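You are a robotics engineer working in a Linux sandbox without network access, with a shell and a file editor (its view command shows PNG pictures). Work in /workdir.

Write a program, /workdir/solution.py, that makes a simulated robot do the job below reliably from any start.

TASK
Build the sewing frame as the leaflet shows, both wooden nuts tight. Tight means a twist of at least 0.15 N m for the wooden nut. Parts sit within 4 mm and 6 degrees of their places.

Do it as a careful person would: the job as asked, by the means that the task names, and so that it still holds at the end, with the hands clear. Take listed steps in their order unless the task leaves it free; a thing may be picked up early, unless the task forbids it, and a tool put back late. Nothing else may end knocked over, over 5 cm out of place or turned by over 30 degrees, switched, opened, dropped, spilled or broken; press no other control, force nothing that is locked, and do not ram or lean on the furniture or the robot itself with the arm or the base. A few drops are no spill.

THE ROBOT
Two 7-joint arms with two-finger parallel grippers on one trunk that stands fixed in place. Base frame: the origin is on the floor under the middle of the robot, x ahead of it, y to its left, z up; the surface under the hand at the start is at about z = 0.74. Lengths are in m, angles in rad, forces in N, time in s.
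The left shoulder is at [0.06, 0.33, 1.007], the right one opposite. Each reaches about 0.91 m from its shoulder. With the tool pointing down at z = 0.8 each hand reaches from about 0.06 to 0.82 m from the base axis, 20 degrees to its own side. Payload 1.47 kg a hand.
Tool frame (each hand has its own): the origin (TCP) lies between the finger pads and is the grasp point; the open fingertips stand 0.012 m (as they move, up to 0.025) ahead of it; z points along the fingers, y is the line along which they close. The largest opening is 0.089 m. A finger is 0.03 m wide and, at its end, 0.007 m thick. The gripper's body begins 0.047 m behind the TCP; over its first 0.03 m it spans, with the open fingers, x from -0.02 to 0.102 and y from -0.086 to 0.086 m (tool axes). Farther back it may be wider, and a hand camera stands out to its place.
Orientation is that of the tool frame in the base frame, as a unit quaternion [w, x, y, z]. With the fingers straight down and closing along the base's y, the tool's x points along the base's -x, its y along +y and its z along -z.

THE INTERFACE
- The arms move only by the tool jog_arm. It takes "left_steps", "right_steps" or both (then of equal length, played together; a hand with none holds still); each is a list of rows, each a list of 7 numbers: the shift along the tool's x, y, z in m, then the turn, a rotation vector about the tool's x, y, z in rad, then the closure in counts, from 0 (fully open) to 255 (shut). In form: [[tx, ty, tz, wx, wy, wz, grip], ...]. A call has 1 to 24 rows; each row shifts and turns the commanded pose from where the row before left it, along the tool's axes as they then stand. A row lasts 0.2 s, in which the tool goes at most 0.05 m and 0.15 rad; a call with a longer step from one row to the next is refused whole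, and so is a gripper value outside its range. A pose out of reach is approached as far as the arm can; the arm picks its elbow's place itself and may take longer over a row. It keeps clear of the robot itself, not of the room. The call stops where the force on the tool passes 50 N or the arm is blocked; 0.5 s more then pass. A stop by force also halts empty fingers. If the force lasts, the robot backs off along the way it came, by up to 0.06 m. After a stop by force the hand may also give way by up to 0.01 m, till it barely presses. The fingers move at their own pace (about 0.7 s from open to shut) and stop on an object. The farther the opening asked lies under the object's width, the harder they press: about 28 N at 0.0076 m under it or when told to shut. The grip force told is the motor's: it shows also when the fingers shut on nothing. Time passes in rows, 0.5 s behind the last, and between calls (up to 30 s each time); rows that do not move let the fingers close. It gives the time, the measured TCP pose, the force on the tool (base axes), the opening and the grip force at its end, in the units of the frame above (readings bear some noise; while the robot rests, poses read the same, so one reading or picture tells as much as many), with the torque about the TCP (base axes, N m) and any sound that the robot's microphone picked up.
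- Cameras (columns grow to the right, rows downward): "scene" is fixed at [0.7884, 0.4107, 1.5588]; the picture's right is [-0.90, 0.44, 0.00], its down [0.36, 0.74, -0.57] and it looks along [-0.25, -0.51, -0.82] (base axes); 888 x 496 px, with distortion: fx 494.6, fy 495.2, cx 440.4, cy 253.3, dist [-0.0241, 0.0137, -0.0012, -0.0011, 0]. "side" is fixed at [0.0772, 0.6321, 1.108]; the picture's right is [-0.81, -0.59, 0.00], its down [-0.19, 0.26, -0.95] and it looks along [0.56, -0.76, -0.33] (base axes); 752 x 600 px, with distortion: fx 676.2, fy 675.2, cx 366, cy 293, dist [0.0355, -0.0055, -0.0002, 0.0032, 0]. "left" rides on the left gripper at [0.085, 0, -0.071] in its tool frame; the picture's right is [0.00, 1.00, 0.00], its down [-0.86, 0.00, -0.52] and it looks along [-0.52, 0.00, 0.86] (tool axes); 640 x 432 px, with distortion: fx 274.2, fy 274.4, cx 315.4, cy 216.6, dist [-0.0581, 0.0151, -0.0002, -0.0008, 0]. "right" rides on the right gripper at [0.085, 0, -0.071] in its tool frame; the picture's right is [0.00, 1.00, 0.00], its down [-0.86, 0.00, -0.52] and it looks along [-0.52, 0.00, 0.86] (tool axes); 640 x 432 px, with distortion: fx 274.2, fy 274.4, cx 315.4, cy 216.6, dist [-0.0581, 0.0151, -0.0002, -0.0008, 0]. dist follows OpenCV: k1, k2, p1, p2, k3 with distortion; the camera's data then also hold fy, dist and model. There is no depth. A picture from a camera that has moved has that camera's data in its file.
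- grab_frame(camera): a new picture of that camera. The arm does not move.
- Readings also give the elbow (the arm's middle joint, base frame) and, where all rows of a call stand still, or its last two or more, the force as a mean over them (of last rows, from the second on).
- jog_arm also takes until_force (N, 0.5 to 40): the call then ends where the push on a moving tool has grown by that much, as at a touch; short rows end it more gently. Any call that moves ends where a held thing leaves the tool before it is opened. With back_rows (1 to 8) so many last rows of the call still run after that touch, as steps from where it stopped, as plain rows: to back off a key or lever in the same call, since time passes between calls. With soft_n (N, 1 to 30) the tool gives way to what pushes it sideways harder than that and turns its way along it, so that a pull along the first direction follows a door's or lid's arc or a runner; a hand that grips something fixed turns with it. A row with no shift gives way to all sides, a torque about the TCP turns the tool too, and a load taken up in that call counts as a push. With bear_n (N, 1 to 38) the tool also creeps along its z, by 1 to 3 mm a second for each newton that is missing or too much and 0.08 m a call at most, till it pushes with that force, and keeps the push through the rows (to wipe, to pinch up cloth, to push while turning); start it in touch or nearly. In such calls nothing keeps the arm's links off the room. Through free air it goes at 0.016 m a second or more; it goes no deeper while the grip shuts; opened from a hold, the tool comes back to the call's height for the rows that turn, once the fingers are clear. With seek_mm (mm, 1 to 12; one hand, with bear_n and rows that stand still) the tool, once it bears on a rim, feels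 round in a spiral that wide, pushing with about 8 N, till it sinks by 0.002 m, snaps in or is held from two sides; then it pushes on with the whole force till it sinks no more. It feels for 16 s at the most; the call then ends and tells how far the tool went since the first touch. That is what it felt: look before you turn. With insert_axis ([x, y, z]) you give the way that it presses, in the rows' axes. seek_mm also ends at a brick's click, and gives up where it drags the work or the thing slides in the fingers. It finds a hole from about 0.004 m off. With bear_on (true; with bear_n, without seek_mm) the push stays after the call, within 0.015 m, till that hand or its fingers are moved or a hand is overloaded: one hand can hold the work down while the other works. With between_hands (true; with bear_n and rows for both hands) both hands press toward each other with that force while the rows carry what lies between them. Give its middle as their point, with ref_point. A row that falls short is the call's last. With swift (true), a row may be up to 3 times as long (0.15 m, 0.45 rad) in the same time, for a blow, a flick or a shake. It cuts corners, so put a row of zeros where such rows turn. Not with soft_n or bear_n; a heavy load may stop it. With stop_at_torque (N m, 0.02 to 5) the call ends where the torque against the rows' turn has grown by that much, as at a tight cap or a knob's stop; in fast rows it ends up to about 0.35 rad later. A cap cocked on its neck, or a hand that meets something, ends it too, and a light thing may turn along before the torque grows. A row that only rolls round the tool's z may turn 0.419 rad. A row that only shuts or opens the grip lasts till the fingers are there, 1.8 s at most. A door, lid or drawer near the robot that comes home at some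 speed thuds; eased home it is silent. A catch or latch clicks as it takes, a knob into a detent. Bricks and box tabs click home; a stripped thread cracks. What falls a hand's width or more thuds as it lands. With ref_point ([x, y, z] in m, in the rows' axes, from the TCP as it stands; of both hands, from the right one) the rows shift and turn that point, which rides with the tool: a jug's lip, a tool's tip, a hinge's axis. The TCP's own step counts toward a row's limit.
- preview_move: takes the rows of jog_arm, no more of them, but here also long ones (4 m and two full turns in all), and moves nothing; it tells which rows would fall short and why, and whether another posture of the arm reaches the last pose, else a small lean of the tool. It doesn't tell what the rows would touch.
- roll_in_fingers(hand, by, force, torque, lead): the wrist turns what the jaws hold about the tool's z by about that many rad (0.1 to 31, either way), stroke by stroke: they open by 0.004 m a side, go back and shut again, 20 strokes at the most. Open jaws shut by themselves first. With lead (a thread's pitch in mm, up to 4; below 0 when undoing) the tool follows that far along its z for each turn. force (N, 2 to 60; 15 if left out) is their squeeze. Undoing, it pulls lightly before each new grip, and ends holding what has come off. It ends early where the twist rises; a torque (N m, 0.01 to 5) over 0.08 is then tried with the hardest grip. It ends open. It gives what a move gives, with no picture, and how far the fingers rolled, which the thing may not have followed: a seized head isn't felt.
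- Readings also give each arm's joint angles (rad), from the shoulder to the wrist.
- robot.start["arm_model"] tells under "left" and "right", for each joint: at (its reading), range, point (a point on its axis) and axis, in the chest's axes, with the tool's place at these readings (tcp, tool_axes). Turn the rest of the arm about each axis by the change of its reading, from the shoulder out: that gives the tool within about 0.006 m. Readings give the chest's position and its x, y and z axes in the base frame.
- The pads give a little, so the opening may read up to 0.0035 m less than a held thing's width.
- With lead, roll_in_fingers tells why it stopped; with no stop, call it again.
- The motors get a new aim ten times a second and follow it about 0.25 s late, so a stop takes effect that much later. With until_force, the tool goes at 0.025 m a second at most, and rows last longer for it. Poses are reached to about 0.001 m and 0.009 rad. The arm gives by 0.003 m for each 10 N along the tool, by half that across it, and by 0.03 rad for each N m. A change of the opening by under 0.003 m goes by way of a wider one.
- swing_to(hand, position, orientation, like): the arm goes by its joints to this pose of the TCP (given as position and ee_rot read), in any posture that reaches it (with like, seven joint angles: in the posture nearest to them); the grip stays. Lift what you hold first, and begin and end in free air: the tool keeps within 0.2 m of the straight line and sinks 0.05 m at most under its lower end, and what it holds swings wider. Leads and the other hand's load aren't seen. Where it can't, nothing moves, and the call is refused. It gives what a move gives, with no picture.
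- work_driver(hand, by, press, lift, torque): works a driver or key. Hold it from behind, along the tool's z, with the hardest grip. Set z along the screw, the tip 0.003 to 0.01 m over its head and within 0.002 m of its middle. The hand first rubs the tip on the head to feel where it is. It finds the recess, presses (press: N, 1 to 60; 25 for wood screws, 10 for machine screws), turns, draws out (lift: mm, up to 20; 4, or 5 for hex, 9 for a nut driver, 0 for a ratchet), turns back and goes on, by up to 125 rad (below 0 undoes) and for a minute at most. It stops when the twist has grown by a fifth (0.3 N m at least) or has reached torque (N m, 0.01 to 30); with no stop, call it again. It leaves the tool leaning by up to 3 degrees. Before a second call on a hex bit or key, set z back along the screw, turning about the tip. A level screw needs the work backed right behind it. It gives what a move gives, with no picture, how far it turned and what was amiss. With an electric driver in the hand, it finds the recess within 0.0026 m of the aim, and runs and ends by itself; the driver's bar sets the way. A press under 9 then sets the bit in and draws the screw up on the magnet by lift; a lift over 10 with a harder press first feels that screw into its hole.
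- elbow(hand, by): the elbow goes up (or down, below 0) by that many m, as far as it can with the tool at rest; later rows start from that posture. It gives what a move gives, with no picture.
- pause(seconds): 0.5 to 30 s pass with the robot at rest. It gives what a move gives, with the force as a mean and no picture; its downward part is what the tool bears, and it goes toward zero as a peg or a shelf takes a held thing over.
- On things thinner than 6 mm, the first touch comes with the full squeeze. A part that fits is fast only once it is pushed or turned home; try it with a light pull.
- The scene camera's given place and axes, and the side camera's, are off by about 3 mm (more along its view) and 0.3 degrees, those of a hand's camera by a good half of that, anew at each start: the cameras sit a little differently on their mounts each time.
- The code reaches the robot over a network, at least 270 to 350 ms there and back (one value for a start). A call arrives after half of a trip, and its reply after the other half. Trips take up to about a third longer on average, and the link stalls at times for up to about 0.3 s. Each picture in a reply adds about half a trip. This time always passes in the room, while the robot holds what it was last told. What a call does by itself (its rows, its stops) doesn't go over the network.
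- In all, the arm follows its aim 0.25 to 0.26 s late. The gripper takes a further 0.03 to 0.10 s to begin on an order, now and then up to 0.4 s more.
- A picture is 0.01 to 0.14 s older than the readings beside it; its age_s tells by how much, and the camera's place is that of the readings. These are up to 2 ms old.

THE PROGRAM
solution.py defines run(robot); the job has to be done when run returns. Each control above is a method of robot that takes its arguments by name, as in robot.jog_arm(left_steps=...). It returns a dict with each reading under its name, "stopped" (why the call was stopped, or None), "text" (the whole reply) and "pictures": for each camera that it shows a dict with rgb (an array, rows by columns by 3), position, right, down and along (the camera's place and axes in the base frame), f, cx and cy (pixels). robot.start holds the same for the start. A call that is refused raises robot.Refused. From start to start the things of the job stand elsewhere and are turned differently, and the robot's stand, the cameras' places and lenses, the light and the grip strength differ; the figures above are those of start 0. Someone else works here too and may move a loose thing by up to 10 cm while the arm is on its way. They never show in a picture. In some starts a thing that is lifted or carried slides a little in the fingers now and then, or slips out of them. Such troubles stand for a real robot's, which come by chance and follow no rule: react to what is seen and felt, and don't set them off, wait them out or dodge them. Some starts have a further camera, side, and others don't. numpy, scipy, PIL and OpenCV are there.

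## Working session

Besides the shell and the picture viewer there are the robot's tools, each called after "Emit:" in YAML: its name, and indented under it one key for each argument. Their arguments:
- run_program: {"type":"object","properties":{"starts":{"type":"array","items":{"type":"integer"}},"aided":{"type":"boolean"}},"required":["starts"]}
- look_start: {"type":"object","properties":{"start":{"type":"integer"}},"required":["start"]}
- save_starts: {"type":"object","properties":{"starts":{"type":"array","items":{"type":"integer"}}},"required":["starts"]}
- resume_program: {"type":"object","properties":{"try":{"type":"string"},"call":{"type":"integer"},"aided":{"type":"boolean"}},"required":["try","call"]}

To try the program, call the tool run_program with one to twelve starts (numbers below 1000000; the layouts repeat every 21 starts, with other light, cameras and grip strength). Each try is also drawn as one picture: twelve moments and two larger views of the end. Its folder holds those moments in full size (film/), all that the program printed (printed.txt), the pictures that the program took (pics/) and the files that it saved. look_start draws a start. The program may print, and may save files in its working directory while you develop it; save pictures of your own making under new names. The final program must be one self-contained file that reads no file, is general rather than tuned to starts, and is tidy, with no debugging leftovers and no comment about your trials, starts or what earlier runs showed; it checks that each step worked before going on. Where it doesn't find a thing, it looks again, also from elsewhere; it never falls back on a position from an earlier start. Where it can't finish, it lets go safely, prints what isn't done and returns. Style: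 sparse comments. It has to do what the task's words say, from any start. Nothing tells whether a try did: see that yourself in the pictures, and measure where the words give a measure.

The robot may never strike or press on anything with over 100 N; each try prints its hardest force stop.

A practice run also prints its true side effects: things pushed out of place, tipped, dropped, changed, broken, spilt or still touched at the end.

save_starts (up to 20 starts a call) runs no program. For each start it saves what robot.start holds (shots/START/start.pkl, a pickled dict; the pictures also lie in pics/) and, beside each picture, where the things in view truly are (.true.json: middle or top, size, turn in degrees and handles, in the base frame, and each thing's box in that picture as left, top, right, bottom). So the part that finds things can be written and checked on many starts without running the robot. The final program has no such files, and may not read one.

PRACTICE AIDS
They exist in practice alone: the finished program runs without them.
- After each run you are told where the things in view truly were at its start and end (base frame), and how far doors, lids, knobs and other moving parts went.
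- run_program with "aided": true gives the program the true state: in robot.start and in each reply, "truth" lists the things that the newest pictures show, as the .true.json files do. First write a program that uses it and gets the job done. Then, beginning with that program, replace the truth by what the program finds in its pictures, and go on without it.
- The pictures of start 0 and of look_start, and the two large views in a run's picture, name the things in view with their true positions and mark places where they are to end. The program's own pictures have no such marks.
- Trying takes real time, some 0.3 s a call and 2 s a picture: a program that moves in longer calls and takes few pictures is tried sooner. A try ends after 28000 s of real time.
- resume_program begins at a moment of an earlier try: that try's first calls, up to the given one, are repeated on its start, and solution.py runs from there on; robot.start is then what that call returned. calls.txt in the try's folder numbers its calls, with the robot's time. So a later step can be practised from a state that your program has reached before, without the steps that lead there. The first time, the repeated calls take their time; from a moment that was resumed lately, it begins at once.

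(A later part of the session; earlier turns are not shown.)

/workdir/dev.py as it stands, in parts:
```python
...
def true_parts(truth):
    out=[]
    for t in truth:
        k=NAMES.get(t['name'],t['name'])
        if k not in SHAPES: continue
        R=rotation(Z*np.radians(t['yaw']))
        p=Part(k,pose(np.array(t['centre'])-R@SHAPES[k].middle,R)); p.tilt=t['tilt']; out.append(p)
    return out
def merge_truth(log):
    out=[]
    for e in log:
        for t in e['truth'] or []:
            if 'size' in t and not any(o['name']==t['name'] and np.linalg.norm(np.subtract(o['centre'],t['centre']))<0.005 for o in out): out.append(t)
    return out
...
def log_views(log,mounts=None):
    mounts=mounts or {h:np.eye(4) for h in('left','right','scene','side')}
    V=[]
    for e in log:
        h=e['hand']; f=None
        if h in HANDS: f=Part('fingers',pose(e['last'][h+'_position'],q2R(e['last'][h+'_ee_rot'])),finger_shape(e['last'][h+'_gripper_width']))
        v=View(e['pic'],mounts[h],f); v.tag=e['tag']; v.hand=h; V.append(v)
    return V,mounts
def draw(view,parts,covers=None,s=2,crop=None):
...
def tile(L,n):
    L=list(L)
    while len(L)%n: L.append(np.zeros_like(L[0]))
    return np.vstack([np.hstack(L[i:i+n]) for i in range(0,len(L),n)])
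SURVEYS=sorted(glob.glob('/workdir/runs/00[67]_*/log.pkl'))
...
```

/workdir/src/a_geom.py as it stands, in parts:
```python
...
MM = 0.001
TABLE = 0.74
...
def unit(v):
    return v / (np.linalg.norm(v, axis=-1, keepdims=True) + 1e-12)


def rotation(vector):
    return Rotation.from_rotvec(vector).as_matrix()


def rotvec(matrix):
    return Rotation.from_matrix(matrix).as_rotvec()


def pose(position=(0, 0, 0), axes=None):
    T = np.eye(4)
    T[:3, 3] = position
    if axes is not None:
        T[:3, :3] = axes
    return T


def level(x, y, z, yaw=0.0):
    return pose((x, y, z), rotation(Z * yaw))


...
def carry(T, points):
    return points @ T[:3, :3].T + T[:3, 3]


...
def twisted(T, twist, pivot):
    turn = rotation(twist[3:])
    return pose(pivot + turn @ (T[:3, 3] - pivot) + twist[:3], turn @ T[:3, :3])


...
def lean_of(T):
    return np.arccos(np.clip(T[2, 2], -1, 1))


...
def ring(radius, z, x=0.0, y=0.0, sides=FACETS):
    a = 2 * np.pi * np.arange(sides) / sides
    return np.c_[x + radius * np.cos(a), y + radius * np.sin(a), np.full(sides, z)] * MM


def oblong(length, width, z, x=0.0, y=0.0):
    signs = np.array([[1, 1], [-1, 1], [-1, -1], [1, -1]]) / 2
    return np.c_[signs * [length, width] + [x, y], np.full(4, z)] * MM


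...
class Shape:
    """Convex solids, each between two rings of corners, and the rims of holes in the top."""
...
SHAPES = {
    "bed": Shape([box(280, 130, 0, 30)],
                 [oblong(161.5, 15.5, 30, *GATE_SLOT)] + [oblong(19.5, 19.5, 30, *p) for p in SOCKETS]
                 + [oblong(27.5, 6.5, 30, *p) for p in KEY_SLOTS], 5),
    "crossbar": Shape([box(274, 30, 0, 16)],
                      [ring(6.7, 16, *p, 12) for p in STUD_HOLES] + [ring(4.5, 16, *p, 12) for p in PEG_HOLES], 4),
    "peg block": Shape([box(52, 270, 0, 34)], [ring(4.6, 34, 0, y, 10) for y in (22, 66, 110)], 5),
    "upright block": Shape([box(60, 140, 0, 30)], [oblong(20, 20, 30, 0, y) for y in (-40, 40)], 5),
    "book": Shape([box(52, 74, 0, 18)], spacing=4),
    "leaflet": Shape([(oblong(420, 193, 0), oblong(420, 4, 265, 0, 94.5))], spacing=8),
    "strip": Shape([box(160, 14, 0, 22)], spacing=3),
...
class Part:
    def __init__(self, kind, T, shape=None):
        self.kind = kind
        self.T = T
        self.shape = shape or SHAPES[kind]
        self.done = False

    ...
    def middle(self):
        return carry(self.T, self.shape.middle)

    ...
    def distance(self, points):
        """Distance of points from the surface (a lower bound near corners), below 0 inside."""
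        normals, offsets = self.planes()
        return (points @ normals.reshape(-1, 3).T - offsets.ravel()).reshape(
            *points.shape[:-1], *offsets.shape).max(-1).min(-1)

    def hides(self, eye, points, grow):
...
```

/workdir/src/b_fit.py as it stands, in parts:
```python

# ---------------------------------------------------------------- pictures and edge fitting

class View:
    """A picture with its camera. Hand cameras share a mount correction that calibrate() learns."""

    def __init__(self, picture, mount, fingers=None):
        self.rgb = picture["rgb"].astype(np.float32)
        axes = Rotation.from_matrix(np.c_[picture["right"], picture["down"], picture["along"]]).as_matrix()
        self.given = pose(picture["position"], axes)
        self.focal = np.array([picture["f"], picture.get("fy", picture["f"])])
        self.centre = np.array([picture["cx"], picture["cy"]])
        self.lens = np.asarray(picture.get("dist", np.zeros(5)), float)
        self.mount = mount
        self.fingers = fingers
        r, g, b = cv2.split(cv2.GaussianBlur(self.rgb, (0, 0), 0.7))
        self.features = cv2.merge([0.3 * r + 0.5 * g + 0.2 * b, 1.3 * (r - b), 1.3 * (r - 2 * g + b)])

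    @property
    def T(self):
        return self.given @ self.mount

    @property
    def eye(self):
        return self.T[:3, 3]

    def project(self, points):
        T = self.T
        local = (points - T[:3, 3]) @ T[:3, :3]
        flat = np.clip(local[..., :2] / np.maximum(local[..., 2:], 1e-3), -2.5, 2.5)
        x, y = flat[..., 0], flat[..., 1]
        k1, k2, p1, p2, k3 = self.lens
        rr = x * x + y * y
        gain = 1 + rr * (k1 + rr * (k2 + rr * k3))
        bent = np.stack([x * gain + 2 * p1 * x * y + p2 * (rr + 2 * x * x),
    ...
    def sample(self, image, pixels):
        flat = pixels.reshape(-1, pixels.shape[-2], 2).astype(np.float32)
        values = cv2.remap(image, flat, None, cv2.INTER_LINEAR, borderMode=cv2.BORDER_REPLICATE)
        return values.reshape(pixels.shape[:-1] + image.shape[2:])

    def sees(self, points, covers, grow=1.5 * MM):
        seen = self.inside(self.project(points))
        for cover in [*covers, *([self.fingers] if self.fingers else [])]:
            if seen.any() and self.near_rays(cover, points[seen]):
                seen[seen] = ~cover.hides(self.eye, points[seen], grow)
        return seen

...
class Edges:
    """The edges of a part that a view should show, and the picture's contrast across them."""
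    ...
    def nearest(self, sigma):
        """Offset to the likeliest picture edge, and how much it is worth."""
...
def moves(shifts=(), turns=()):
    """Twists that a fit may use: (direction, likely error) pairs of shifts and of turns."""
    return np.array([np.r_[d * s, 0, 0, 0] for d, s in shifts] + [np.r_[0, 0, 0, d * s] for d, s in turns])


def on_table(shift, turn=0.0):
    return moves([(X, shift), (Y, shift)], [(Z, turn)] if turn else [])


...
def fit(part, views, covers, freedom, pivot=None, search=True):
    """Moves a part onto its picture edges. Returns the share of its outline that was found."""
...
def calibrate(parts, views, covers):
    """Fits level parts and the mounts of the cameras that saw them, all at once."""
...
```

```bash
cd /workdir && python - <<'EOF'
import re
s=open('src/a_geom.py').read()
s=s.replace('''Shape([(oblong(420, 193, 0), oblong(420, 4, 265, 0, 94.5))], spacing=8)''','''Shape([(oblong(420, 2, 0, 0, -95), oblong(420, 2, 265, 0, 95))], spacing=8)''')
s=s.replace('ring(4.6, 34, 0, y, 10)','ring(5.2, 34, 0, y, 10)')
open('src/a_geom.py','w').write(s)
s=open('src/b_fit.py').read()
s=s.replace('''1.3 * (r - 2 * g + b)])

''','''1.3 * (r - 2 * g + b)])
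        tones = np.log(cv2.merge([(r + 8) / (g + 8), (g + 8) / (b + 8), g + 8]))
        lit, grey = tones[::4, ::4][(g[::4, ::4] > 60) & (r[::4, ::4] < 245)], np.array([0.07, 0.06, 4.9])
        for width in (0.09, 0.06, 0.04):
            near = lit[np.linalg.norm(lit[:, :2] - grey[:2], axis=1) < width]
            grey = np.percentile(near, [50, 50, 65], axis=0).diagonal() if len(near) > 150 else grey
        self.tones = tones - grey.astype(np.float32)

    def match(self, kind, points):
        """How well the picture's colour at the points fits a kind of part, from 0 to 1."""
        red, yellow, light = np.moveaxis(self.sample(self.tones, self.project(points)), -1, 0)
        fits = 1.0
        for value, soft, (low, high) in zip((red, yellow, red - 0.35 * yellow, light), (0.05, 0.06, 0.06, 0.3),
                                            COLOURS[kind]):
            fits = fits * np.clip(1 + np.minimum(value - low, high - value) / soft, 0, 1)
        return fits

''')
s=s.replace('''edge fitting

class View''','''edge fitting

# Against the table's grey: ranges of log(R/G), log(G/B), redness beyond yellowness, and log brightness.
BEECH = (0.11, 0.32), (0.23, 0.9), (-0.05, 0.14), (-0.6, 9)
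RED = (0.28, 9), (0.1, 9), (0.22, 9), (-1.4, 9)
IVORY = (0.0, 0.13), (0.11, 0.32), (-0.06, 0.04), (-0.2, 9)
COLOURS = {"bed": BEECH, "crossbar": BEECH, "peg block": BEECH, "upright block": BEECH, "strip": RED, "nut": RED,
           "peg": IVORY, "book": IVORY, "leaflet": ((0.0, 0.14), (0.09, 0.35), (-0.06, 0.05), (-0.4, 9)),
           "upright": ((0.28, 0.65), (0.35, 1.6), (-0.1, 0.24), (-2.2, -0.25)),
           "key": ((0.08, 0.5), (0.4, 9), (-9, -0.06), (-1.5, 9))}


class View''')
open('src/b_fit.py','w').write(s)
EOF
cat > t5.py <<'EOF'
from dev import *
import sys
L=[]
for i in map(int,sys.argv[1:]):
    log=pickle.load(open(SURVEYS[i],'rb')); V,M=log_views(log)
    for v in V:
        if (v.tag,v.hand) not in (('start','scene'),('far','right'),('far','left')): continue
        h,w=v.rgb.shape[:2]; px=np.dstack(np.meshgrid(np.arange(w),np.arange(h))).astype(float)
        pr=v.project; v.project=lambda p:p
        im=v.rgb[:,:,::-1]*0.25
        for k,c in (('bed',(0,140,255)),('nut',(0,0,255)),('peg',(255,255,255)),('upright',(255,0,0)),('key',(0,255,0))):
            im=im+v.match(k,px)[...,None]*np.array(c)*0.75
        L.append(cv2.resize(np.clip(im,0,255).astype(np.uint8),(600,380),interpolation=cv2.INTER_AREA))
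cv2.imwrite('v/a.png',tile(L,3))
EOF
python t5.py 0 2 16 20
```

```text
(no output)
```

View /workdir/v/a.png

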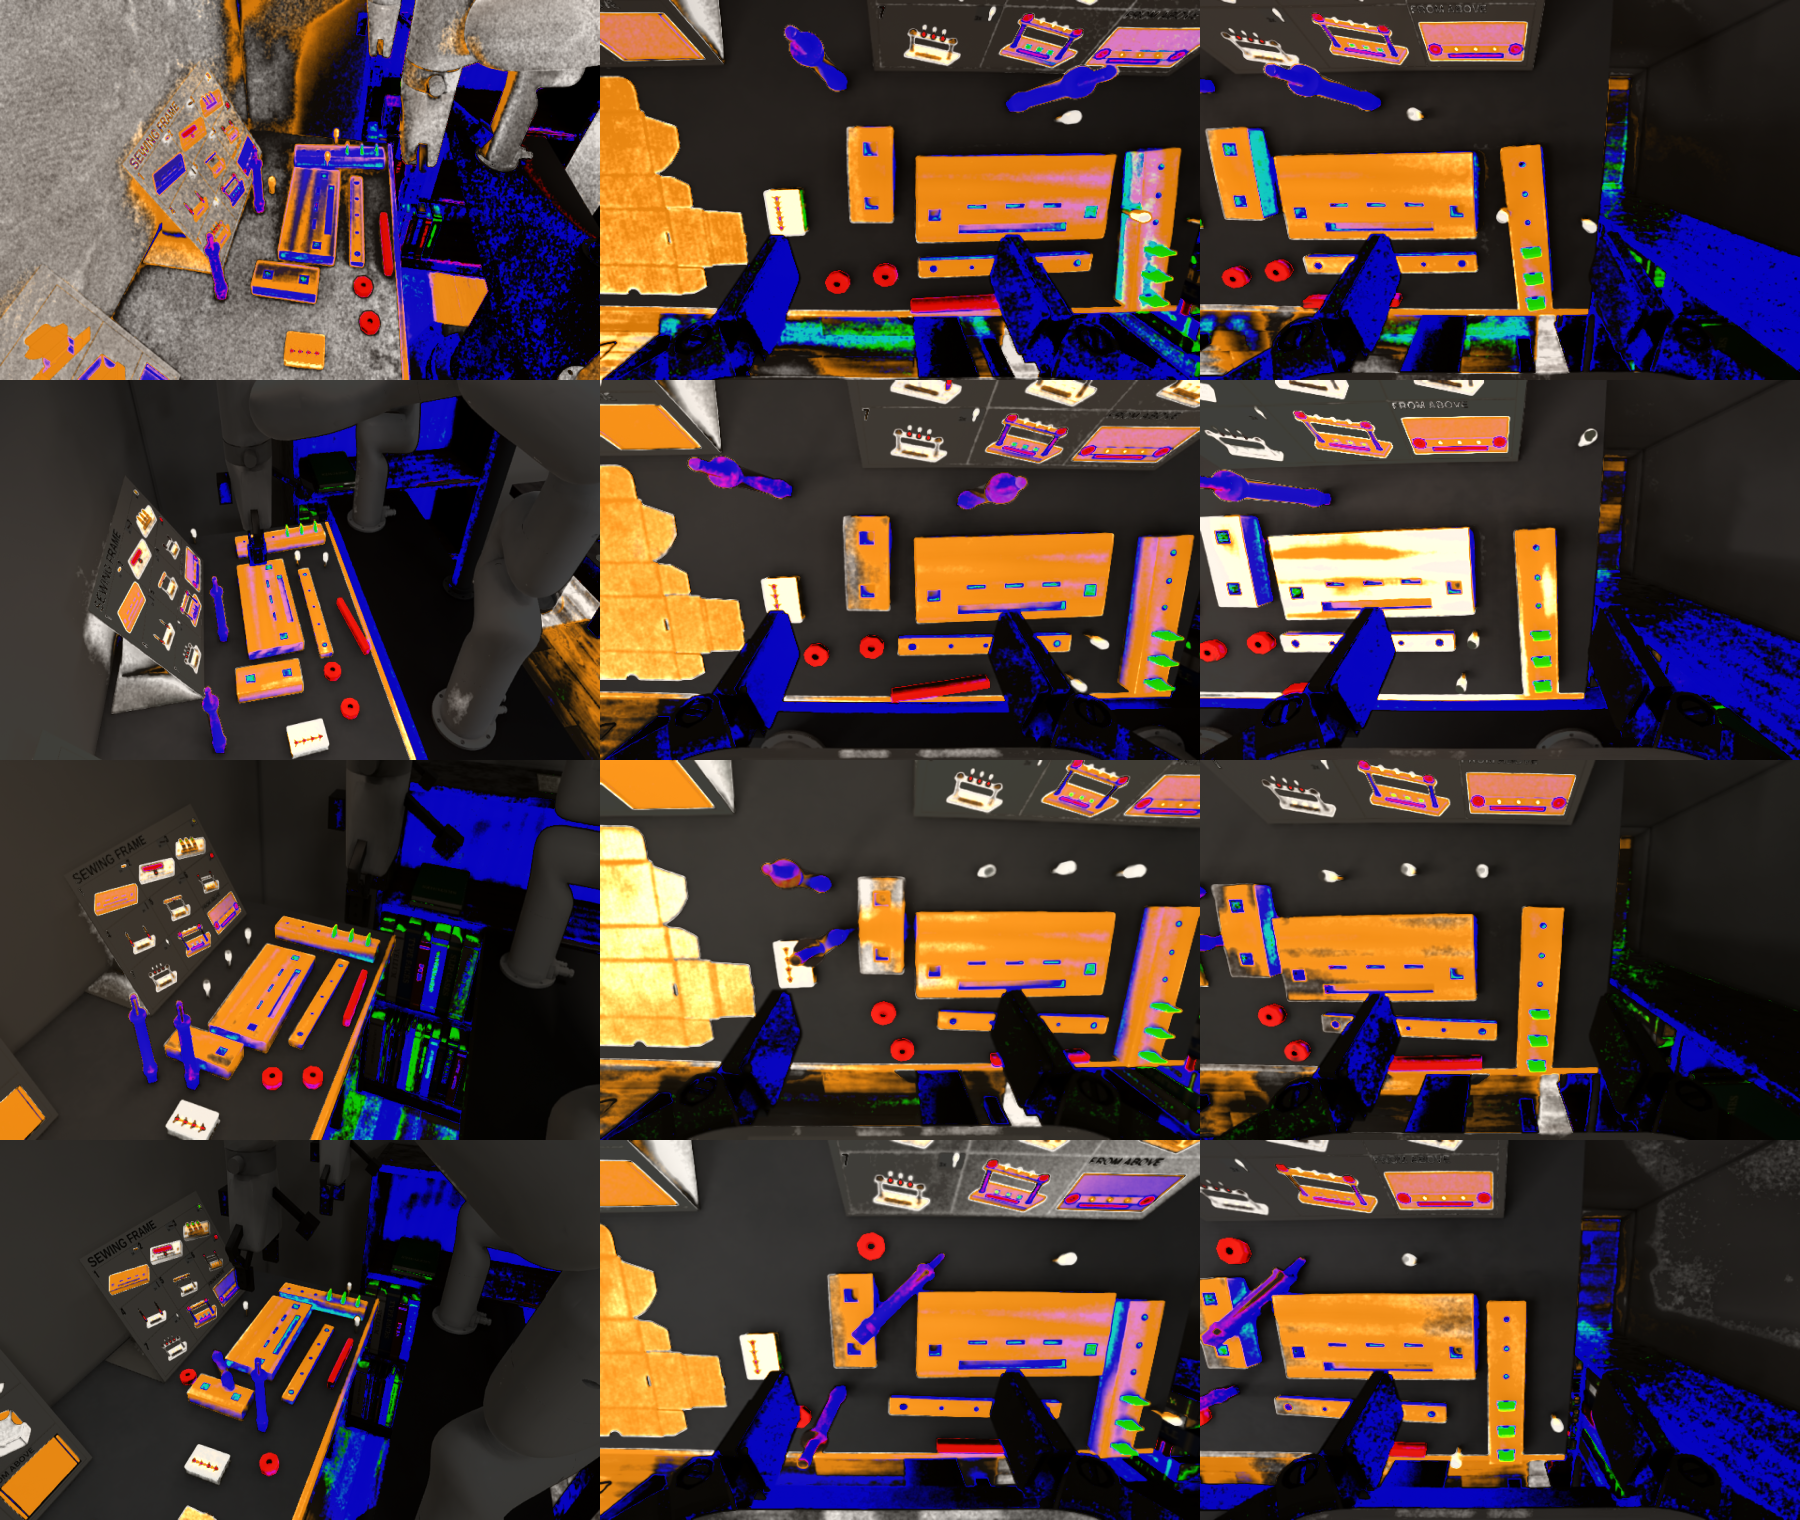

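```bash
cd /workdir && python - <<'EOF'
s=open('src/b_fit.py').read()
a=s.index('        tones = np.log'); b=s.index('    def match')
s=s[:a]+'''        self.tones = np.log(cv2.merge([(r + 8) / (g + 8), (g + 8) / (b + 8), g + 8]))
        self.tones -= self.table_tone().astype(np.float32)

    def table_tone(self):
        x, y = np.mgrid[0.2:0.9:0.005, -0.4:0.4:0.005]
        pixels = self.project(np.stack([x, y, np.full_like(x, TABLE)], -1))
        tones = self.sample(self.tones, pixels)[self.inside(pixels)]
        tones = tones[(tones[:, 0] < 0.23) & (tones[:, 1] < 0.22) & (tones[:, 2] > 4.1)]
        if len(tones) < 40:
            return np.array([0.08, 0.07, 4.9])
        grey = np.percentile(tones, 40, axis=0)
        for width in (0.06, 0.04):
            away = np.linalg.norm(tones[:, :2] - grey[:2], axis=1)
            grey = np.median(tones[away <= max(width, away.min())], axis=0)
        return grey

'''+s[b:]
s=s.replace('BEECH = (0.11, 0.32), (0.23, 0.9)','BEECH = (0.09, 0.32), (0.2, 0.9)')
s=s.replace(''' "book": IVORY, "leaflet": ((0.0, 0.14), (0.09, 0.35), (-0.06, 0.05), (-0.4, 9)),''',''' "book": IVORY,''')
s=s.replace('(-2.2, -0.25)','(-1.8, -0.25)')
open('src/b_fit.py','w').write(s)
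EOF
cat > src/c_find.py <<'EOF'


# ---------------------------------------------------------------- finding parts

TURN_PERIOD = {"nut": np.pi / 4, "upright": np.pi / 2, "peg": 0.0}
LYING = {"peg": Y * 1.45, "upright": Y * np.pi / 2, "key": X * np.pi / 2, "strip": X * np.pi / 2,
         "crossbar": X * np.pi / 2}


def resting(kind, lying, floor):
    """The part's pose on a surface, with its middle over the origin."""
    shape = SHAPES[kind]
    R = rotation(LYING[kind] if lying else np.zeros(3))
    return pose(np.r_[-(R @ shape.middle)[:2], floor - (shape.corners @ R[2]).min()], R)


def colour_spots(kind, rest, views, area, count):
    """Poses over an area where the pictures show the part's colour, with other colours around it."""
    part, pitch = Part(kind, rest), 3 * MM
    x, y = np.mgrid[area[0, 0]:area[1, 0]:pitch, area[0, 1]:area[1, 1]:pitch]
    corners = carry(rest, part.shape.corners)
    heights = corners[:, 2].min() + np.ptp(corners[:, 2]) * np.array([0.35, 0.65, 0.87])
    maps = []
    for z in heights:
        points = np.stack([x, y, np.full_like(x, z)], -1)
        seen = [v.inside(v.project(points)) for v in views]
        for view, mask in zip(views, seen):
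            if view.fingers:
                coarse = view.fingers.hides(view.eye, points[::4, ::4].reshape(-1, 3), 0).reshape(x[::4, ::4].shape)
                mask &= ~np.kron(coarse, np.ones((4, 4), bool))[:len(x), :x.shape[1]]
        maps.append(np.float32(sum(v.match(kind, points) * s for v, s in zip(views, seen)) / (sum(seen) + 0.4)))
    radius = np.linalg.norm(corners[:, :2], axis=1).max()
    period = 2 * np.pi if lean_of(rest) > 1 else np.pi * (kind not in TURN_PERIOD)
    yaws = np.arange(0, period + 1e-9, min(0.4, 0.008 / radius))
    reach = int(radius / pitch) + 4
    u, v = np.mgrid[-reach:reach + 1, -reach:reach + 1] * pitch
    sections = [np.float32(part.distance(np.stack([u, v, np.full_like(u, z)], -1)) < pitch / 3) for z in heights]
    kernels = []
    for inside in sections:
        around = cv2.dilate(inside, np.ones((7, 7))) - cv2.dilate(inside, np.ones((3, 3)))
        kernels.append((inside / max(inside.sum(), 1) - 0.6 * around / max(around.sum(), 1)) / len(heights))
    best, turn = np.full(x.shape, -1.0), np.zeros(x.shape)
    for yaw in yaws:
        warp = cv2.getRotationMatrix2D((reach, reach), np.degrees(yaw), 1)
        score = sum(cv2.filter2D(m, -1, cv2.warpAffine(k, warp, k.shape), borderType=cv2.BORDER_CONSTANT)
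                    for m, k in zip(maps, kernels))
        best, turn = np.maximum(best, score), np.where(score > best, yaw, turn)
    peaks = np.argwhere((best == ndimage.maximum_filter(best, 7)) & (best > 0.12))
    peaks = sorted(map(tuple, peaks), key=lambda at: -best[at])
    return [(best[at], level(x[at], y[at], 0, turn[at]) @ rest) for at in peaks[:count]]


def core_points(part):
    return carry(part.T, np.vstack([0.7 * (a[::max(1, len(a) // 4)] * (1 - t) + b[::max(1, len(a) // 4)] * t)
                                    + 0.3 * (a.mean(0) * (1 - t) + b.mean(0) * t)
                                    for a, b in part.shape.solids for t in (0.3, 0.6, 0.85)]))


def likeness(part, views, covers):
    """How well the views bear the part out (0 to 1), and in about how many views it shows."""
    edge = colour = outline = core = 0.0
    shown, points = 0.0, core_points(part)
    for view in views:
        e = Edges(view, part, covers, 3)
        offset, worth = e.nearest(1.5)
        edge += (e.weight * worth * (np.abs(offset) < 1.3))[e.outline].sum()
        outline += e.weight[e.outline].sum()
        seen = view.sees(points, [c for c in covers if c is not part])
        if seen.any() and part.kind in COLOURS:
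            colour, core = colour + view.match(part.kind, points[seen]).sum(), core + seen.sum()
        shown += seen.mean()
    return edge / max(outline, 8) * (0.4 + 0.6 * colour / core if core else 1.0), shown


def settle(part, views, covers, shift):
    """Fits a part that rests on something."""
    turn = min(0.45, 1.5 * shift / part.shape.size.max() + 0.03)
    if lean_of(part.T) < 0.5:
        fit(part, views, covers, on_table(shift, 0 if part.kind == "peg" else turn))
        return
    turn = min(0.45, 2.5 * shift / part.shape.size.max() + 0.03)
    fit(part, views, covers, on_table(shift, turn))
    long = part.T[:3, part.shape.size.argmax()]
    across = unit(np.cross(long, Z))
    for _ in range(2):
        fit(part, views, covers, moves([(Z, shift), (across, shift)], [(across, 2 * turn)]))
        fit(part, views, covers, on_table(shift / 2, turn / 2))


def overlaps(part, others):
    points = core_points(part)
    return any((other.distance(points) < -MM).mean() > 0.45 or other.distance(part.middle) < 0 for other in others)


def find(kind, count, views, known, area, floors=(TABLE,), lying=False):
    """Up to count further parts of a kind, the likeliest first."""
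    spots = [spot for floor in floors
             for spot in colour_spots(kind, resting(kind, lying, floor), views, area, 4 * count + 8)]
    candidates = []
    for strength, T in sorted(spots, key=lambda spot: -spot[0]):
        part = Part(kind, T)
        if overlaps(part, known) or len(candidates) >= count + 4:
            continue
        twins = [part, Part(kind, twisted(T, np.r_[0, 0, 0, Z * np.pi], part.middle))]
        for twin in twins[:1 + (kind in ("bed", "peg block") or lying)]:
            settle(twin, views, known, 8 * MM)
            merit, shown = likeness(twin, views, known)
            twin.merit = merit * min(1, 0.55 + 0.25 * shown) + 0.3 * hole_contrast(twin, views, known)
            twin.info = strength, merit, shown
        candidates.append(max(twins, key=lambda twin: twin.merit))
    found = []
    for part in sorted(candidates, key=lambda part: -part.merit):
        if not overlaps(part, known + found):
            found.append(part)
    return found


def hole_contrast(part, views, covers):
    rims = [Edges(view, part, covers, 3) for view in views] if part.shape.holes else []
    hits = [(worth * (np.abs(offset) < 1.3))[~e.outline] for e in rims for offset, worth in [e.nearest(1.5)]]
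    return np.concatenate(hits + [np.zeros(5)]).mean()


def find_leaflet(views, known, bed):
    """The leaflet stands behind the work and faces the robot."""
    candidates = []
    for dx, dy in itertools.product((0.21, 0.26, 0.31), (-0.12, -0.06, 0, 0.06, 0.12)):
        part = Part("leaflet", level(bed.middle[0] + dx, bed.middle[1] + dy, TABLE, -np.pi / 2))
        for shift in (0.035, 0.008):
            fit(part, views, known, on_table(shift, 2 * shift))
        part.merit = likeness(part, views, known)[0]
        candidates.append(part)
    return max(candidates, key=lambda part: part.merit)
EOF
sed -i 's/        self.done = False/        self.done = False\n        self.merit = 0.0/' src/a_geom.py
cat > t6.py <<'EOF'
from dev import *
import sys,time
for i in map(int,sys.argv[1:]):
    log=pickle.load(open(SURVEYS[i],'rb')); V,M=log_views(log); TP=true_parts(merge_truth(log))
    V=[v for v in V if v.tag!='start' or v.hand=='scene']
    known=[]; area=np.array([[.25,-.3],[.9,.2]]); t0=time.time()
    print('---',i)
    for kind,n,fl in (('bed',1,0),('leaflet',1,0),('peg block',1,0),('upright block',1,0),('crossbar',1,0),('upright',2,0),('strip',1,0),('book',1,0),('nut',2,0),('key',3,.018),('peg',3,0)):
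        t=time.time()
        F=[find_leaflet(V,known,known[0])] if kind=='leaflet' else find(kind,n,V,known,area,(TABLE+fl,))
        out=[]
        for p in F[:n+1]:
            d=min([np.linalg.norm((p.middle-q.middle)[:2]) for q in TP if q.kind==kind]+[.999])
            out.append('%s%.2f(%d)'%('' if d<.008 else '*',p.merit,d*1000))
        print(kind,*out,end=' | ')
        known+=F[:n]
        if kind=='bed': area=known[0].middle[:2]+np.array([[-.28,-.39],[.28,.42]])
    print(round(time.time()-t0))
EOF
python t6.py 0 1
```

```text
--- 0
bed 0.94(0) | leaflet *0.54(999) | peg block 0.81(1) *0.39(221) | upright block 0.91(1) | crossbar 1.17(0) | upright 0.63(1) 0.56(0) *0.22(56) | strip 0.79(1) *0.21(72) | book 0.67(1) *0.30(319) | nut 1.04(1) 0.93(1) | key 0.85(1) 0.77(1) 0.74(0) *0.26(205) | peg 0.67(1) 0.66(0) *0.45(183) *0.36(443) | 29
--- 1
bed 0.75(2) | leaflet 0.54(7) | peg block 0.95(0) *0.31(228) | upright block 0.56(1) | crossbar 0.79(2) *0.38(208) | upright 0.68(3) 0.62(2) *0.23(339) | strip 0.77(3) *0.25(356) | book 0.59(4) *0.12(307) | nut 0.76(2) 0.72(4) *0.01(570) | key 0.62(1) 0.62(1) 0.60(1) *0.22(165) | peg 0.64(0) 0.60(1) 0.47(0) *0.25(523) | 28
```

```bash
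cd /workdir && python - <<'EOF'
s=open('t6.py').read()
s=s.replace("        if kind=='bed'","        if kind=='crossbar': calibrate([p for p in known if p.kind!='leaflet'],V,known)\n        if kind=='bed'")
s=s.replace("n,V,known,area,(TABLE+fl,))","n,V,known,area,(TABLE+fl,)+((TABLE+.008,) if kind=='peg' else ()))")
open('t6.py','w').write(s)
EOF
export OMP_NUM_THREADS=1 OPENBLAS_NUM_THREADS=1; (python t6.py $(seq 0 10) > v/o1.txt &) ; python t6.py $(seq 11 20) > v/o2.txt; sleep 40; cat v/o1.txt v/o2.txt
```

```text
--- 0
bed 0.94(0) | leaflet *0.54(999) | peg block 0.81(1) *0.39(221) | upright block 0.91(1) | crossbar 1.17(0) | upright 0.72(0) 0.69(1) *0.22(40) | strip 0.81(1) *0.22(72) | book 0.76(1) *0.31(315) | nut 1.21(1) 1.14(1) | key 0.88(0) 0.77(0) 0.77(0) *0.30(117) | peg 0.80(0) 0.75(1) 0.65(3) *0.37(443) | 32
--- 1
bed 0.75(2) | leaflet 0.54(7) | peg block 0.95(0) *0.31(228) | upright block 0.56(1) | crossbar 0.79(2) *0.38(208) | upright 0.70(1) 0.69(0) *0.19(414) | strip 0.90(0) *0.20(349) | book 0.89(1) *0.10(301) | nut 1.20(0) 1.19(0) *0.01(570) | key 0.85(0) 0.83(0) 0.83(0) *0.21(162) | peg 0.80(0) 0.74(0) 0.74(0) *0.31(515) | 35
--- 2
bed 0.57(4) *0.19(252) | leaflet 0.41(3) | peg block 0.92(4) | upright block 0.63(2) | crossbar 0.62(2) | upright 0.71(1) 0.63(0) *0.07(331) | strip 0.93(1) *0.22(77) | book 0.83(1) *0.04(305) | nut 1.19(0) 1.17(0) *0.23(447) | key 0.93(0) 0.86(0) 0.83(1) *0.25(116) | peg 0.66(1) 0.65(1) 0.49(3) *0.37(377) | 33
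--- 3
bed 0.85(0) | leaflet *0.50(999) | peg block 1.14(1) *0.34(243) | upright block 0.71(0) | crossbar 0.97(0) | upright 0.45(0) *0.30(8) *0.15(129) | strip 0.62(0) *0.10(413) | book 0.65(0) *0.25(322) | nut 1.05(0) 0.83(0) *0.39(527) | key 0.58(0) 0.55(0) 0.25(3) *0.10(116) | peg 0.56(0) 0.51(1) 0.33(2) *0.19(468) | 28
--- 4
bed 0.77(3) | leaflet *0.42(999) | peg block 0.81(2) *0.25(206) | upright block 0.62(2) | crossbar 0.91(2) *0.49(318) | upright 0.72(2) 0.67(2) *0.27(396) | strip 0.72(1) *0.17(143) | book 0.73(2) *0.30(245) | nut 1.17(2) 1.13(2) *0.28(577) | key 0.86(1) 0.83(1) 0.69(1) *0.27(472) | peg 0.69(2) 0.69(2) 0.65(1) *0.14(540) | 30
--- 5
bed 0.85(1) | leaflet *0.61(999) | peg block 0.78(0) *0.35(229) | upright block 0.85(2) | crossbar 0.96(1) | upright 0.75(1) 0.51(1) *0.18(686) | strip 0.62(1) *0.26(348) | book 0.69(1) *0.20(238) | nut 1.16(2) 0.96(1) *0.32(498) | key 0.81(1) 0.80(2) 0.77(1) *0.31(99) | peg 0.72(1) 0.72(1) 0.68(1) *0.40(163) | 31
--- 6
bed 0.57(0) *0.29(163) | leaflet *0.60(999) | peg block 0.95(2) *0.30(233) | upright block 0.62(0) | crossbar 0.66(2) | upright *0.33(8) *0.32(11) *0.17(161) | strip 0.52(1) *0.20(405) | book 0.65(1) *0.32(298) | nut 0.89(1) *0.62(11) *0.29(652) | key 0.60(1) 0.59(2) 0.57(0) *0.17(223) | peg 0.66(1) 0.53(1) 0.40(5) *0.17(485) | 35
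--- 7
bed 0.91(1) | leaflet 0.53(3) | peg block 0.92(2) *0.29(197) | upright block 0.81(1) | crossbar 1.06(1) *0.48(338) | upright 0.66(0) 0.65(0) *0.17(23) | strip 0.85(0) *0.19(118) | book 0.92(0) *0.19(323) | nut 1.22(0) 1.15(0) *0.45(356) | key 0.82(0) 0.77(0) 0.71(0) *0.19(230) | peg 0.79(0) 0.75(0) 0.67(0) *0.21(293) | 32
--- 8
bed 0.66(1) | leaflet 0.43(3) | peg block 0.90(2) *0.31(253) | upright block 0.86(0) | crossbar 0.67(2) *0.41(279) | upright 0.51(0) 0.44(0) *0.27(13) | strip 0.74(2) *0.26(106) | book 0.66(1) *0.26(272) | nut 1.01(1) 1.01(1) *0.23(612) | key 0.75(1) 0.64(0) 0.63(1) *0.25(269) | peg 0.66(1) 0.66(2) 0.58(1) *0.15(436) | 33
--- 9
bed 0.83(1) | leaflet *0.56(999) | peg block 1.12(0) *0.26(258) | upright block 0.78(1) | crossbar 0.91(0) *0.41(231) | upright 0.68(1) 0.59(0) *0.26(127) | strip 0.72(0) *0.08(304) | book 0.78(1) *0.34(299) | nut 1.19(0) 1.17(1) | key 0.92(1) 0.90(1) 0.90(1) *0.23(466) | peg 0.81(1) 0.76(1) 0.69(1) *0.37(461) | 26
--- 10
bed 0.87(1) | leaflet *0.61(999) | peg block 0.80(1) *0.39(242) | upright block 0.66(1) | crossbar 1.14(1) | upright 0.67(0) 0.65(0) *0.27(47) | strip 0.77(0) *0.18(265) | book 0.73(1) *0.22(286) | nut 1.14(2) 1.02(1) *0.34(641) | key 0.88(0) 0.86(0) 0.84(0) *0.20(128) | peg 0.78(1) 0.69(0) 0.66(1) *0.22(250) | 21
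--- 11
bed 0.82(1) | leaflet *0.57(999) | peg block 0.82(1) *0.26(248) | upright block 0.86(1) | crossbar 0.87(1) | upright 0.71(1) 0.71(1) *0.21(20) | strip 0.86(1) *0.20(266) | book 0.80(1) *0.28(317) | nut 1.20(1) 1.19(1) *0.27(475) | key 0.90(1) 0.87(0) 0.86(1) *0.38(636) | peg 0.81(0) 0.77(0) 0.72(0) *0.38(616) | 33
--- 12
bed 0.78(1) | leaflet *0.66(999) | peg block *0.85(18) *0.30(286) | upright block 0.92(1) | crossbar 0.84(1) *0.40(251) | upright 0.75(0) 0.62(0) *0.15(384) | strip 0.83(1) *0.18(342) | book 0.72(0) *0.19(243) | nut 1.21(0) 1.16(1) *0.20(469) | key 0.91(0) 0.80(0) 0.76(0) *0.27(476) | peg 0.78(0) 0.72(1) *0.42(197) 0.39(4) | 32
--- 13
bed 1.07(1) | leaflet *0.61(999) | peg block 1.20(1) *0.42(245) | upright block 0.99(1) | crossbar 1.22(0) *0.47(308) | upright 0.74(1) 0.68(1) *0.21(270) | strip 0.95(0) *0.07(296) | book 0.74(0) *0.21(316) | nut 1.22(0) 1.17(0) *0.35(532) | key 0.91(1) 0.90(1) 0.86(1) *0.17(154) | peg 0.79(0) 0.79(0) 0.78(0) *0.16(378) | 33
--- 14
bed 0.86(1) *0.18(231) | leaflet *0.59(999) | peg block 1.20(1) *0.25(296) | upright block 0.82(1) | crossbar 1.19(2) *0.62(257) | upright 0.71(0) 0.61(0) *0.20(454) | strip 0.80(1) *0.09(356) | book 0.76(1) *0.24(237) | nut 1.22(1) 1.13(1) *0.39(475) | key 0.86(1) 0.86(1) 0.79(1) *0.25(188) | peg 0.82(1) 0.80(1) 0.76(1) *0.35(492) | 30
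--- 15
bed 0.73(1) *0.20(169) | leaflet *0.48(999) | peg block 0.88(2) *0.37(246) | upright block 0.72(1) | crossbar 0.85(2) | upright *0.37(14) *0.26(22) *0.21(18) | strip 0.49(0) *0.16(359) | book 0.56(1) *0.18(626) | nut 0.94(1) 0.73(2) | key 0.66(0) 0.64(0) 0.63(0) *0.35(126) | peg 0.52(1) 0.52(1) *0.34(423) *0.31(425) | 29
--- 16
bed 0.94(1) *0.22(259) | leaflet *0.51(999) | peg block 1.11(1) *0.33(210) | upright block 0.89(0) | crossbar 1.13(1) | upright 0.68(0) 0.68(0) *0.18(20) | strip 0.78(1) *0.17(237) | book 0.82(0) *0.24(236) | nut 1.20(1) 1.18(0) *0.31(540) | key 0.88(1) 0.77(1) 0.77(0) *0.20(149) | peg 0.78(0) 0.76(0) 0.67(0) *0.21(522) | 31
--- 17
bed 0.82(2) | leaflet *0.57(999) | peg block 0.85(1) *0.30(313) | upright block 0.74(2) | crossbar 1.13(2) *0.43(187) | upright 0.76(4) 0.71(1) *0.21(218) | strip 0.98(2) *0.33(103) | book 0.71(2) *0.29(227) | nut 1.16(2) 1.15(3) | key 0.88(1) 0.85(1) 0.85(1) *0.27(99) | peg 0.72(2) 0.72(1) 0.68(1) *0.22(436) | 38
--- 18
bed 0.86(1) | leaflet 0.50(0) | peg block 0.74(1) *0.26(254) | upright block 0.72(0) | crossbar 0.85(1) *0.46(193) | upright 0.54(1) 0.49(2) *0.19(28) | strip 0.67(0) *0.23(274) | book 0.76(1) *0.23(330) | nut 1.02(2) 0.94(2) *0.27(483) | key 0.66(1) 0.64(0) 0.61(0) *0.25(206) | peg 0.63(0) 0.51(4) 0.46(5) *0.33(509) | 33
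--- 19
bed 0.63(4) | leaflet *0.45(999) | peg block 0.72(2) *0.35(241) | upright block 0.75(2) | crossbar 1.01(3) | upright 0.71(2) 0.64(1) *0.21(113) | strip 0.85(0) *0.11(328) | book 0.80(1) *0.23(346) | nut 1.20(0) 1.02(0) | key 0.95(1) 0.77(0) 0.56(1) *0.30(222) | peg 0.75(0) 0.74(0) 0.67(1) *0.35(441) | 33
--- 20
bed 0.94(2) *0.20(174) | leaflet *0.60(10) | peg block 1.11(2) *0.52(506) | upright block 0.77(2) | crossbar 1.03(2) *0.39(165) | upright 0.58(0) *0.20(12) *0.18(75) | strip 0.89(0) *0.11(327) | book 0.87(0) *0.29(654) | nut 1.21(1) 1.10(0) *0.30(83) | key 0.83(0) 0.83(0) 0.78(1) *0.17(167) | peg 0.76(1) 0.74(1) 0.73(0) *0.38(208) | 26
```

```bash
cd /workdir && cat > t7.py <<'EOF'
from dev import *
import sys,time
L=[]
for i in map(int,sys.argv[1:]):
    log=pickle.load(open(SURVEYS[i],'rb')); V,M=log_views(log); TP=true_parts(merge_truth(log))
    V=[v for v in V if v.tag!='start' or v.hand=='scene']
    big=[p for p in TP if p.kind in('bed','crossbar','peg block','upright block')]
    for k in range(2):
        calibrate(big,V,TP)
        print(i,*[(h,(M[h][:3,3]*1000).round(1),(rotvec(M[h][:3,:3])*1000).round(1)) for h in ('left','right','scene')])
    for v in V: print(v.tag,v.hand,[round(likeness(p,[v],TP)[0],2) for p in big],v.lens.round(3),v.focal)
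    L+=[cv2.resize(draw(v,TP,s=2),(960,648),interpolation=cv2.INTER_AREA) for v in V[3:]]
cv2.imwrite('v/a.png',tile(L,2))
EOF
python t7.py 6 15
```

```text
6 ('left', array([-1.3,  0.3, -1.6]), array([-2.8, -1.2, -1.2])) ('right', array([ 0.7, -1.1,  4. ]), array([-1.6,  2.2,  2. ])) ('scene', array([ 0.6, -0.4,  0.2]), array([0.8, 2. , 0.6]))
6 ('left', array([-1.3,  0.3, -1.7]), array([-2.8, -1.1, -1.1])) ('right', array([ 0.7, -1.2,  3.9]), array([-1.7,  2.6,  2.1])) ('scene', array([ 0.6, -0.4,  0.2]), array([0.8, 2.1, 0.5]))
start scene [np.float64(0.6), np.float64(0.19), np.float64(0.66), np.float64(0.64)] [-0.024  0.014 -0.001 -0.001  0.   ] [556.8 557.5]
near left [np.float64(0.55), np.float64(0.95), np.float64(0.9), np.float64(0.98)] [-0.058  0.015 -0.    -0.001  0.   ] [274.2 274.4]
near right [np.float64(0.55), np.float64(0.93), np.float64(0.99), np.float64(0.36)] [-0.058  0.015 -0.    -0.001  0.   ] [274.2 274.4]
far left [np.float64(0.88), np.float64(0.74), np.float64(0.99), np.float64(0.99)] [-0.058  0.015 -0.    -0.001  0.   ] [274.2 274.4]
far right [np.float64(0.83), np.float64(0.96), np.float64(0.99), np.float64(0.61)] [-0.058  0.015 -0.    -0.001  0.   ] [274.2 274.4]
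15 ('left', array([-0.5,  0.9, -1.8]), array([-0.7,  0.9,  3. ])) ('right', array([ 0.7,  0.6, -3.1]), array([-0.7,  1.5, -1. ])) ('scene', array([ 0.2, -0.5,  0. ]), array([2.2, 0.9, 0.4]))
15 ('left', array([-0.4,  0.9, -1.7]), array([-0.6,  1. ,  3.3])) ('right', array([ 0.7,  0.6, -3. ]), array([-0.7,  1.5, -0.8])) ('scene', array([ 0.5, -1.2, -0.4]), array([ 4.7,  2. , -0.8]))
start scene [np.float64(0.47), np.float64(0.11), np.float64(0.39), np.float64(0.27)] [-0.024  0.014 -0.001 -0.001  0.   ] [610.8 611.6]
near left [np.float64(0.63), np.float64(0.94), np.float64(0.84), np.float64(0.99)] [-0.058  0.015 -0.    -0.001  0.   ] [274.2 274.4]
near right [np.float64(0.63), np.float64(0.98), np.float64(0.97), np.float64(0.0)] [-0.058  0.015 -0.    -0.001  0.   ] [274.2 274.4]
far left [np.float64(0.84), np.float64(0.88), np.float64(0.94), np.float64(0.66)] [-0.058  0.015 -0.    -0.001  0.   ] [274.2 274.4]
far right [np.float64(0.84), np.float64(0.96), np.float64(0.99), np.float64(0.39)] [-0.058  0.015 -0.    -0.001  0.   ] [274.2 274.4]
```

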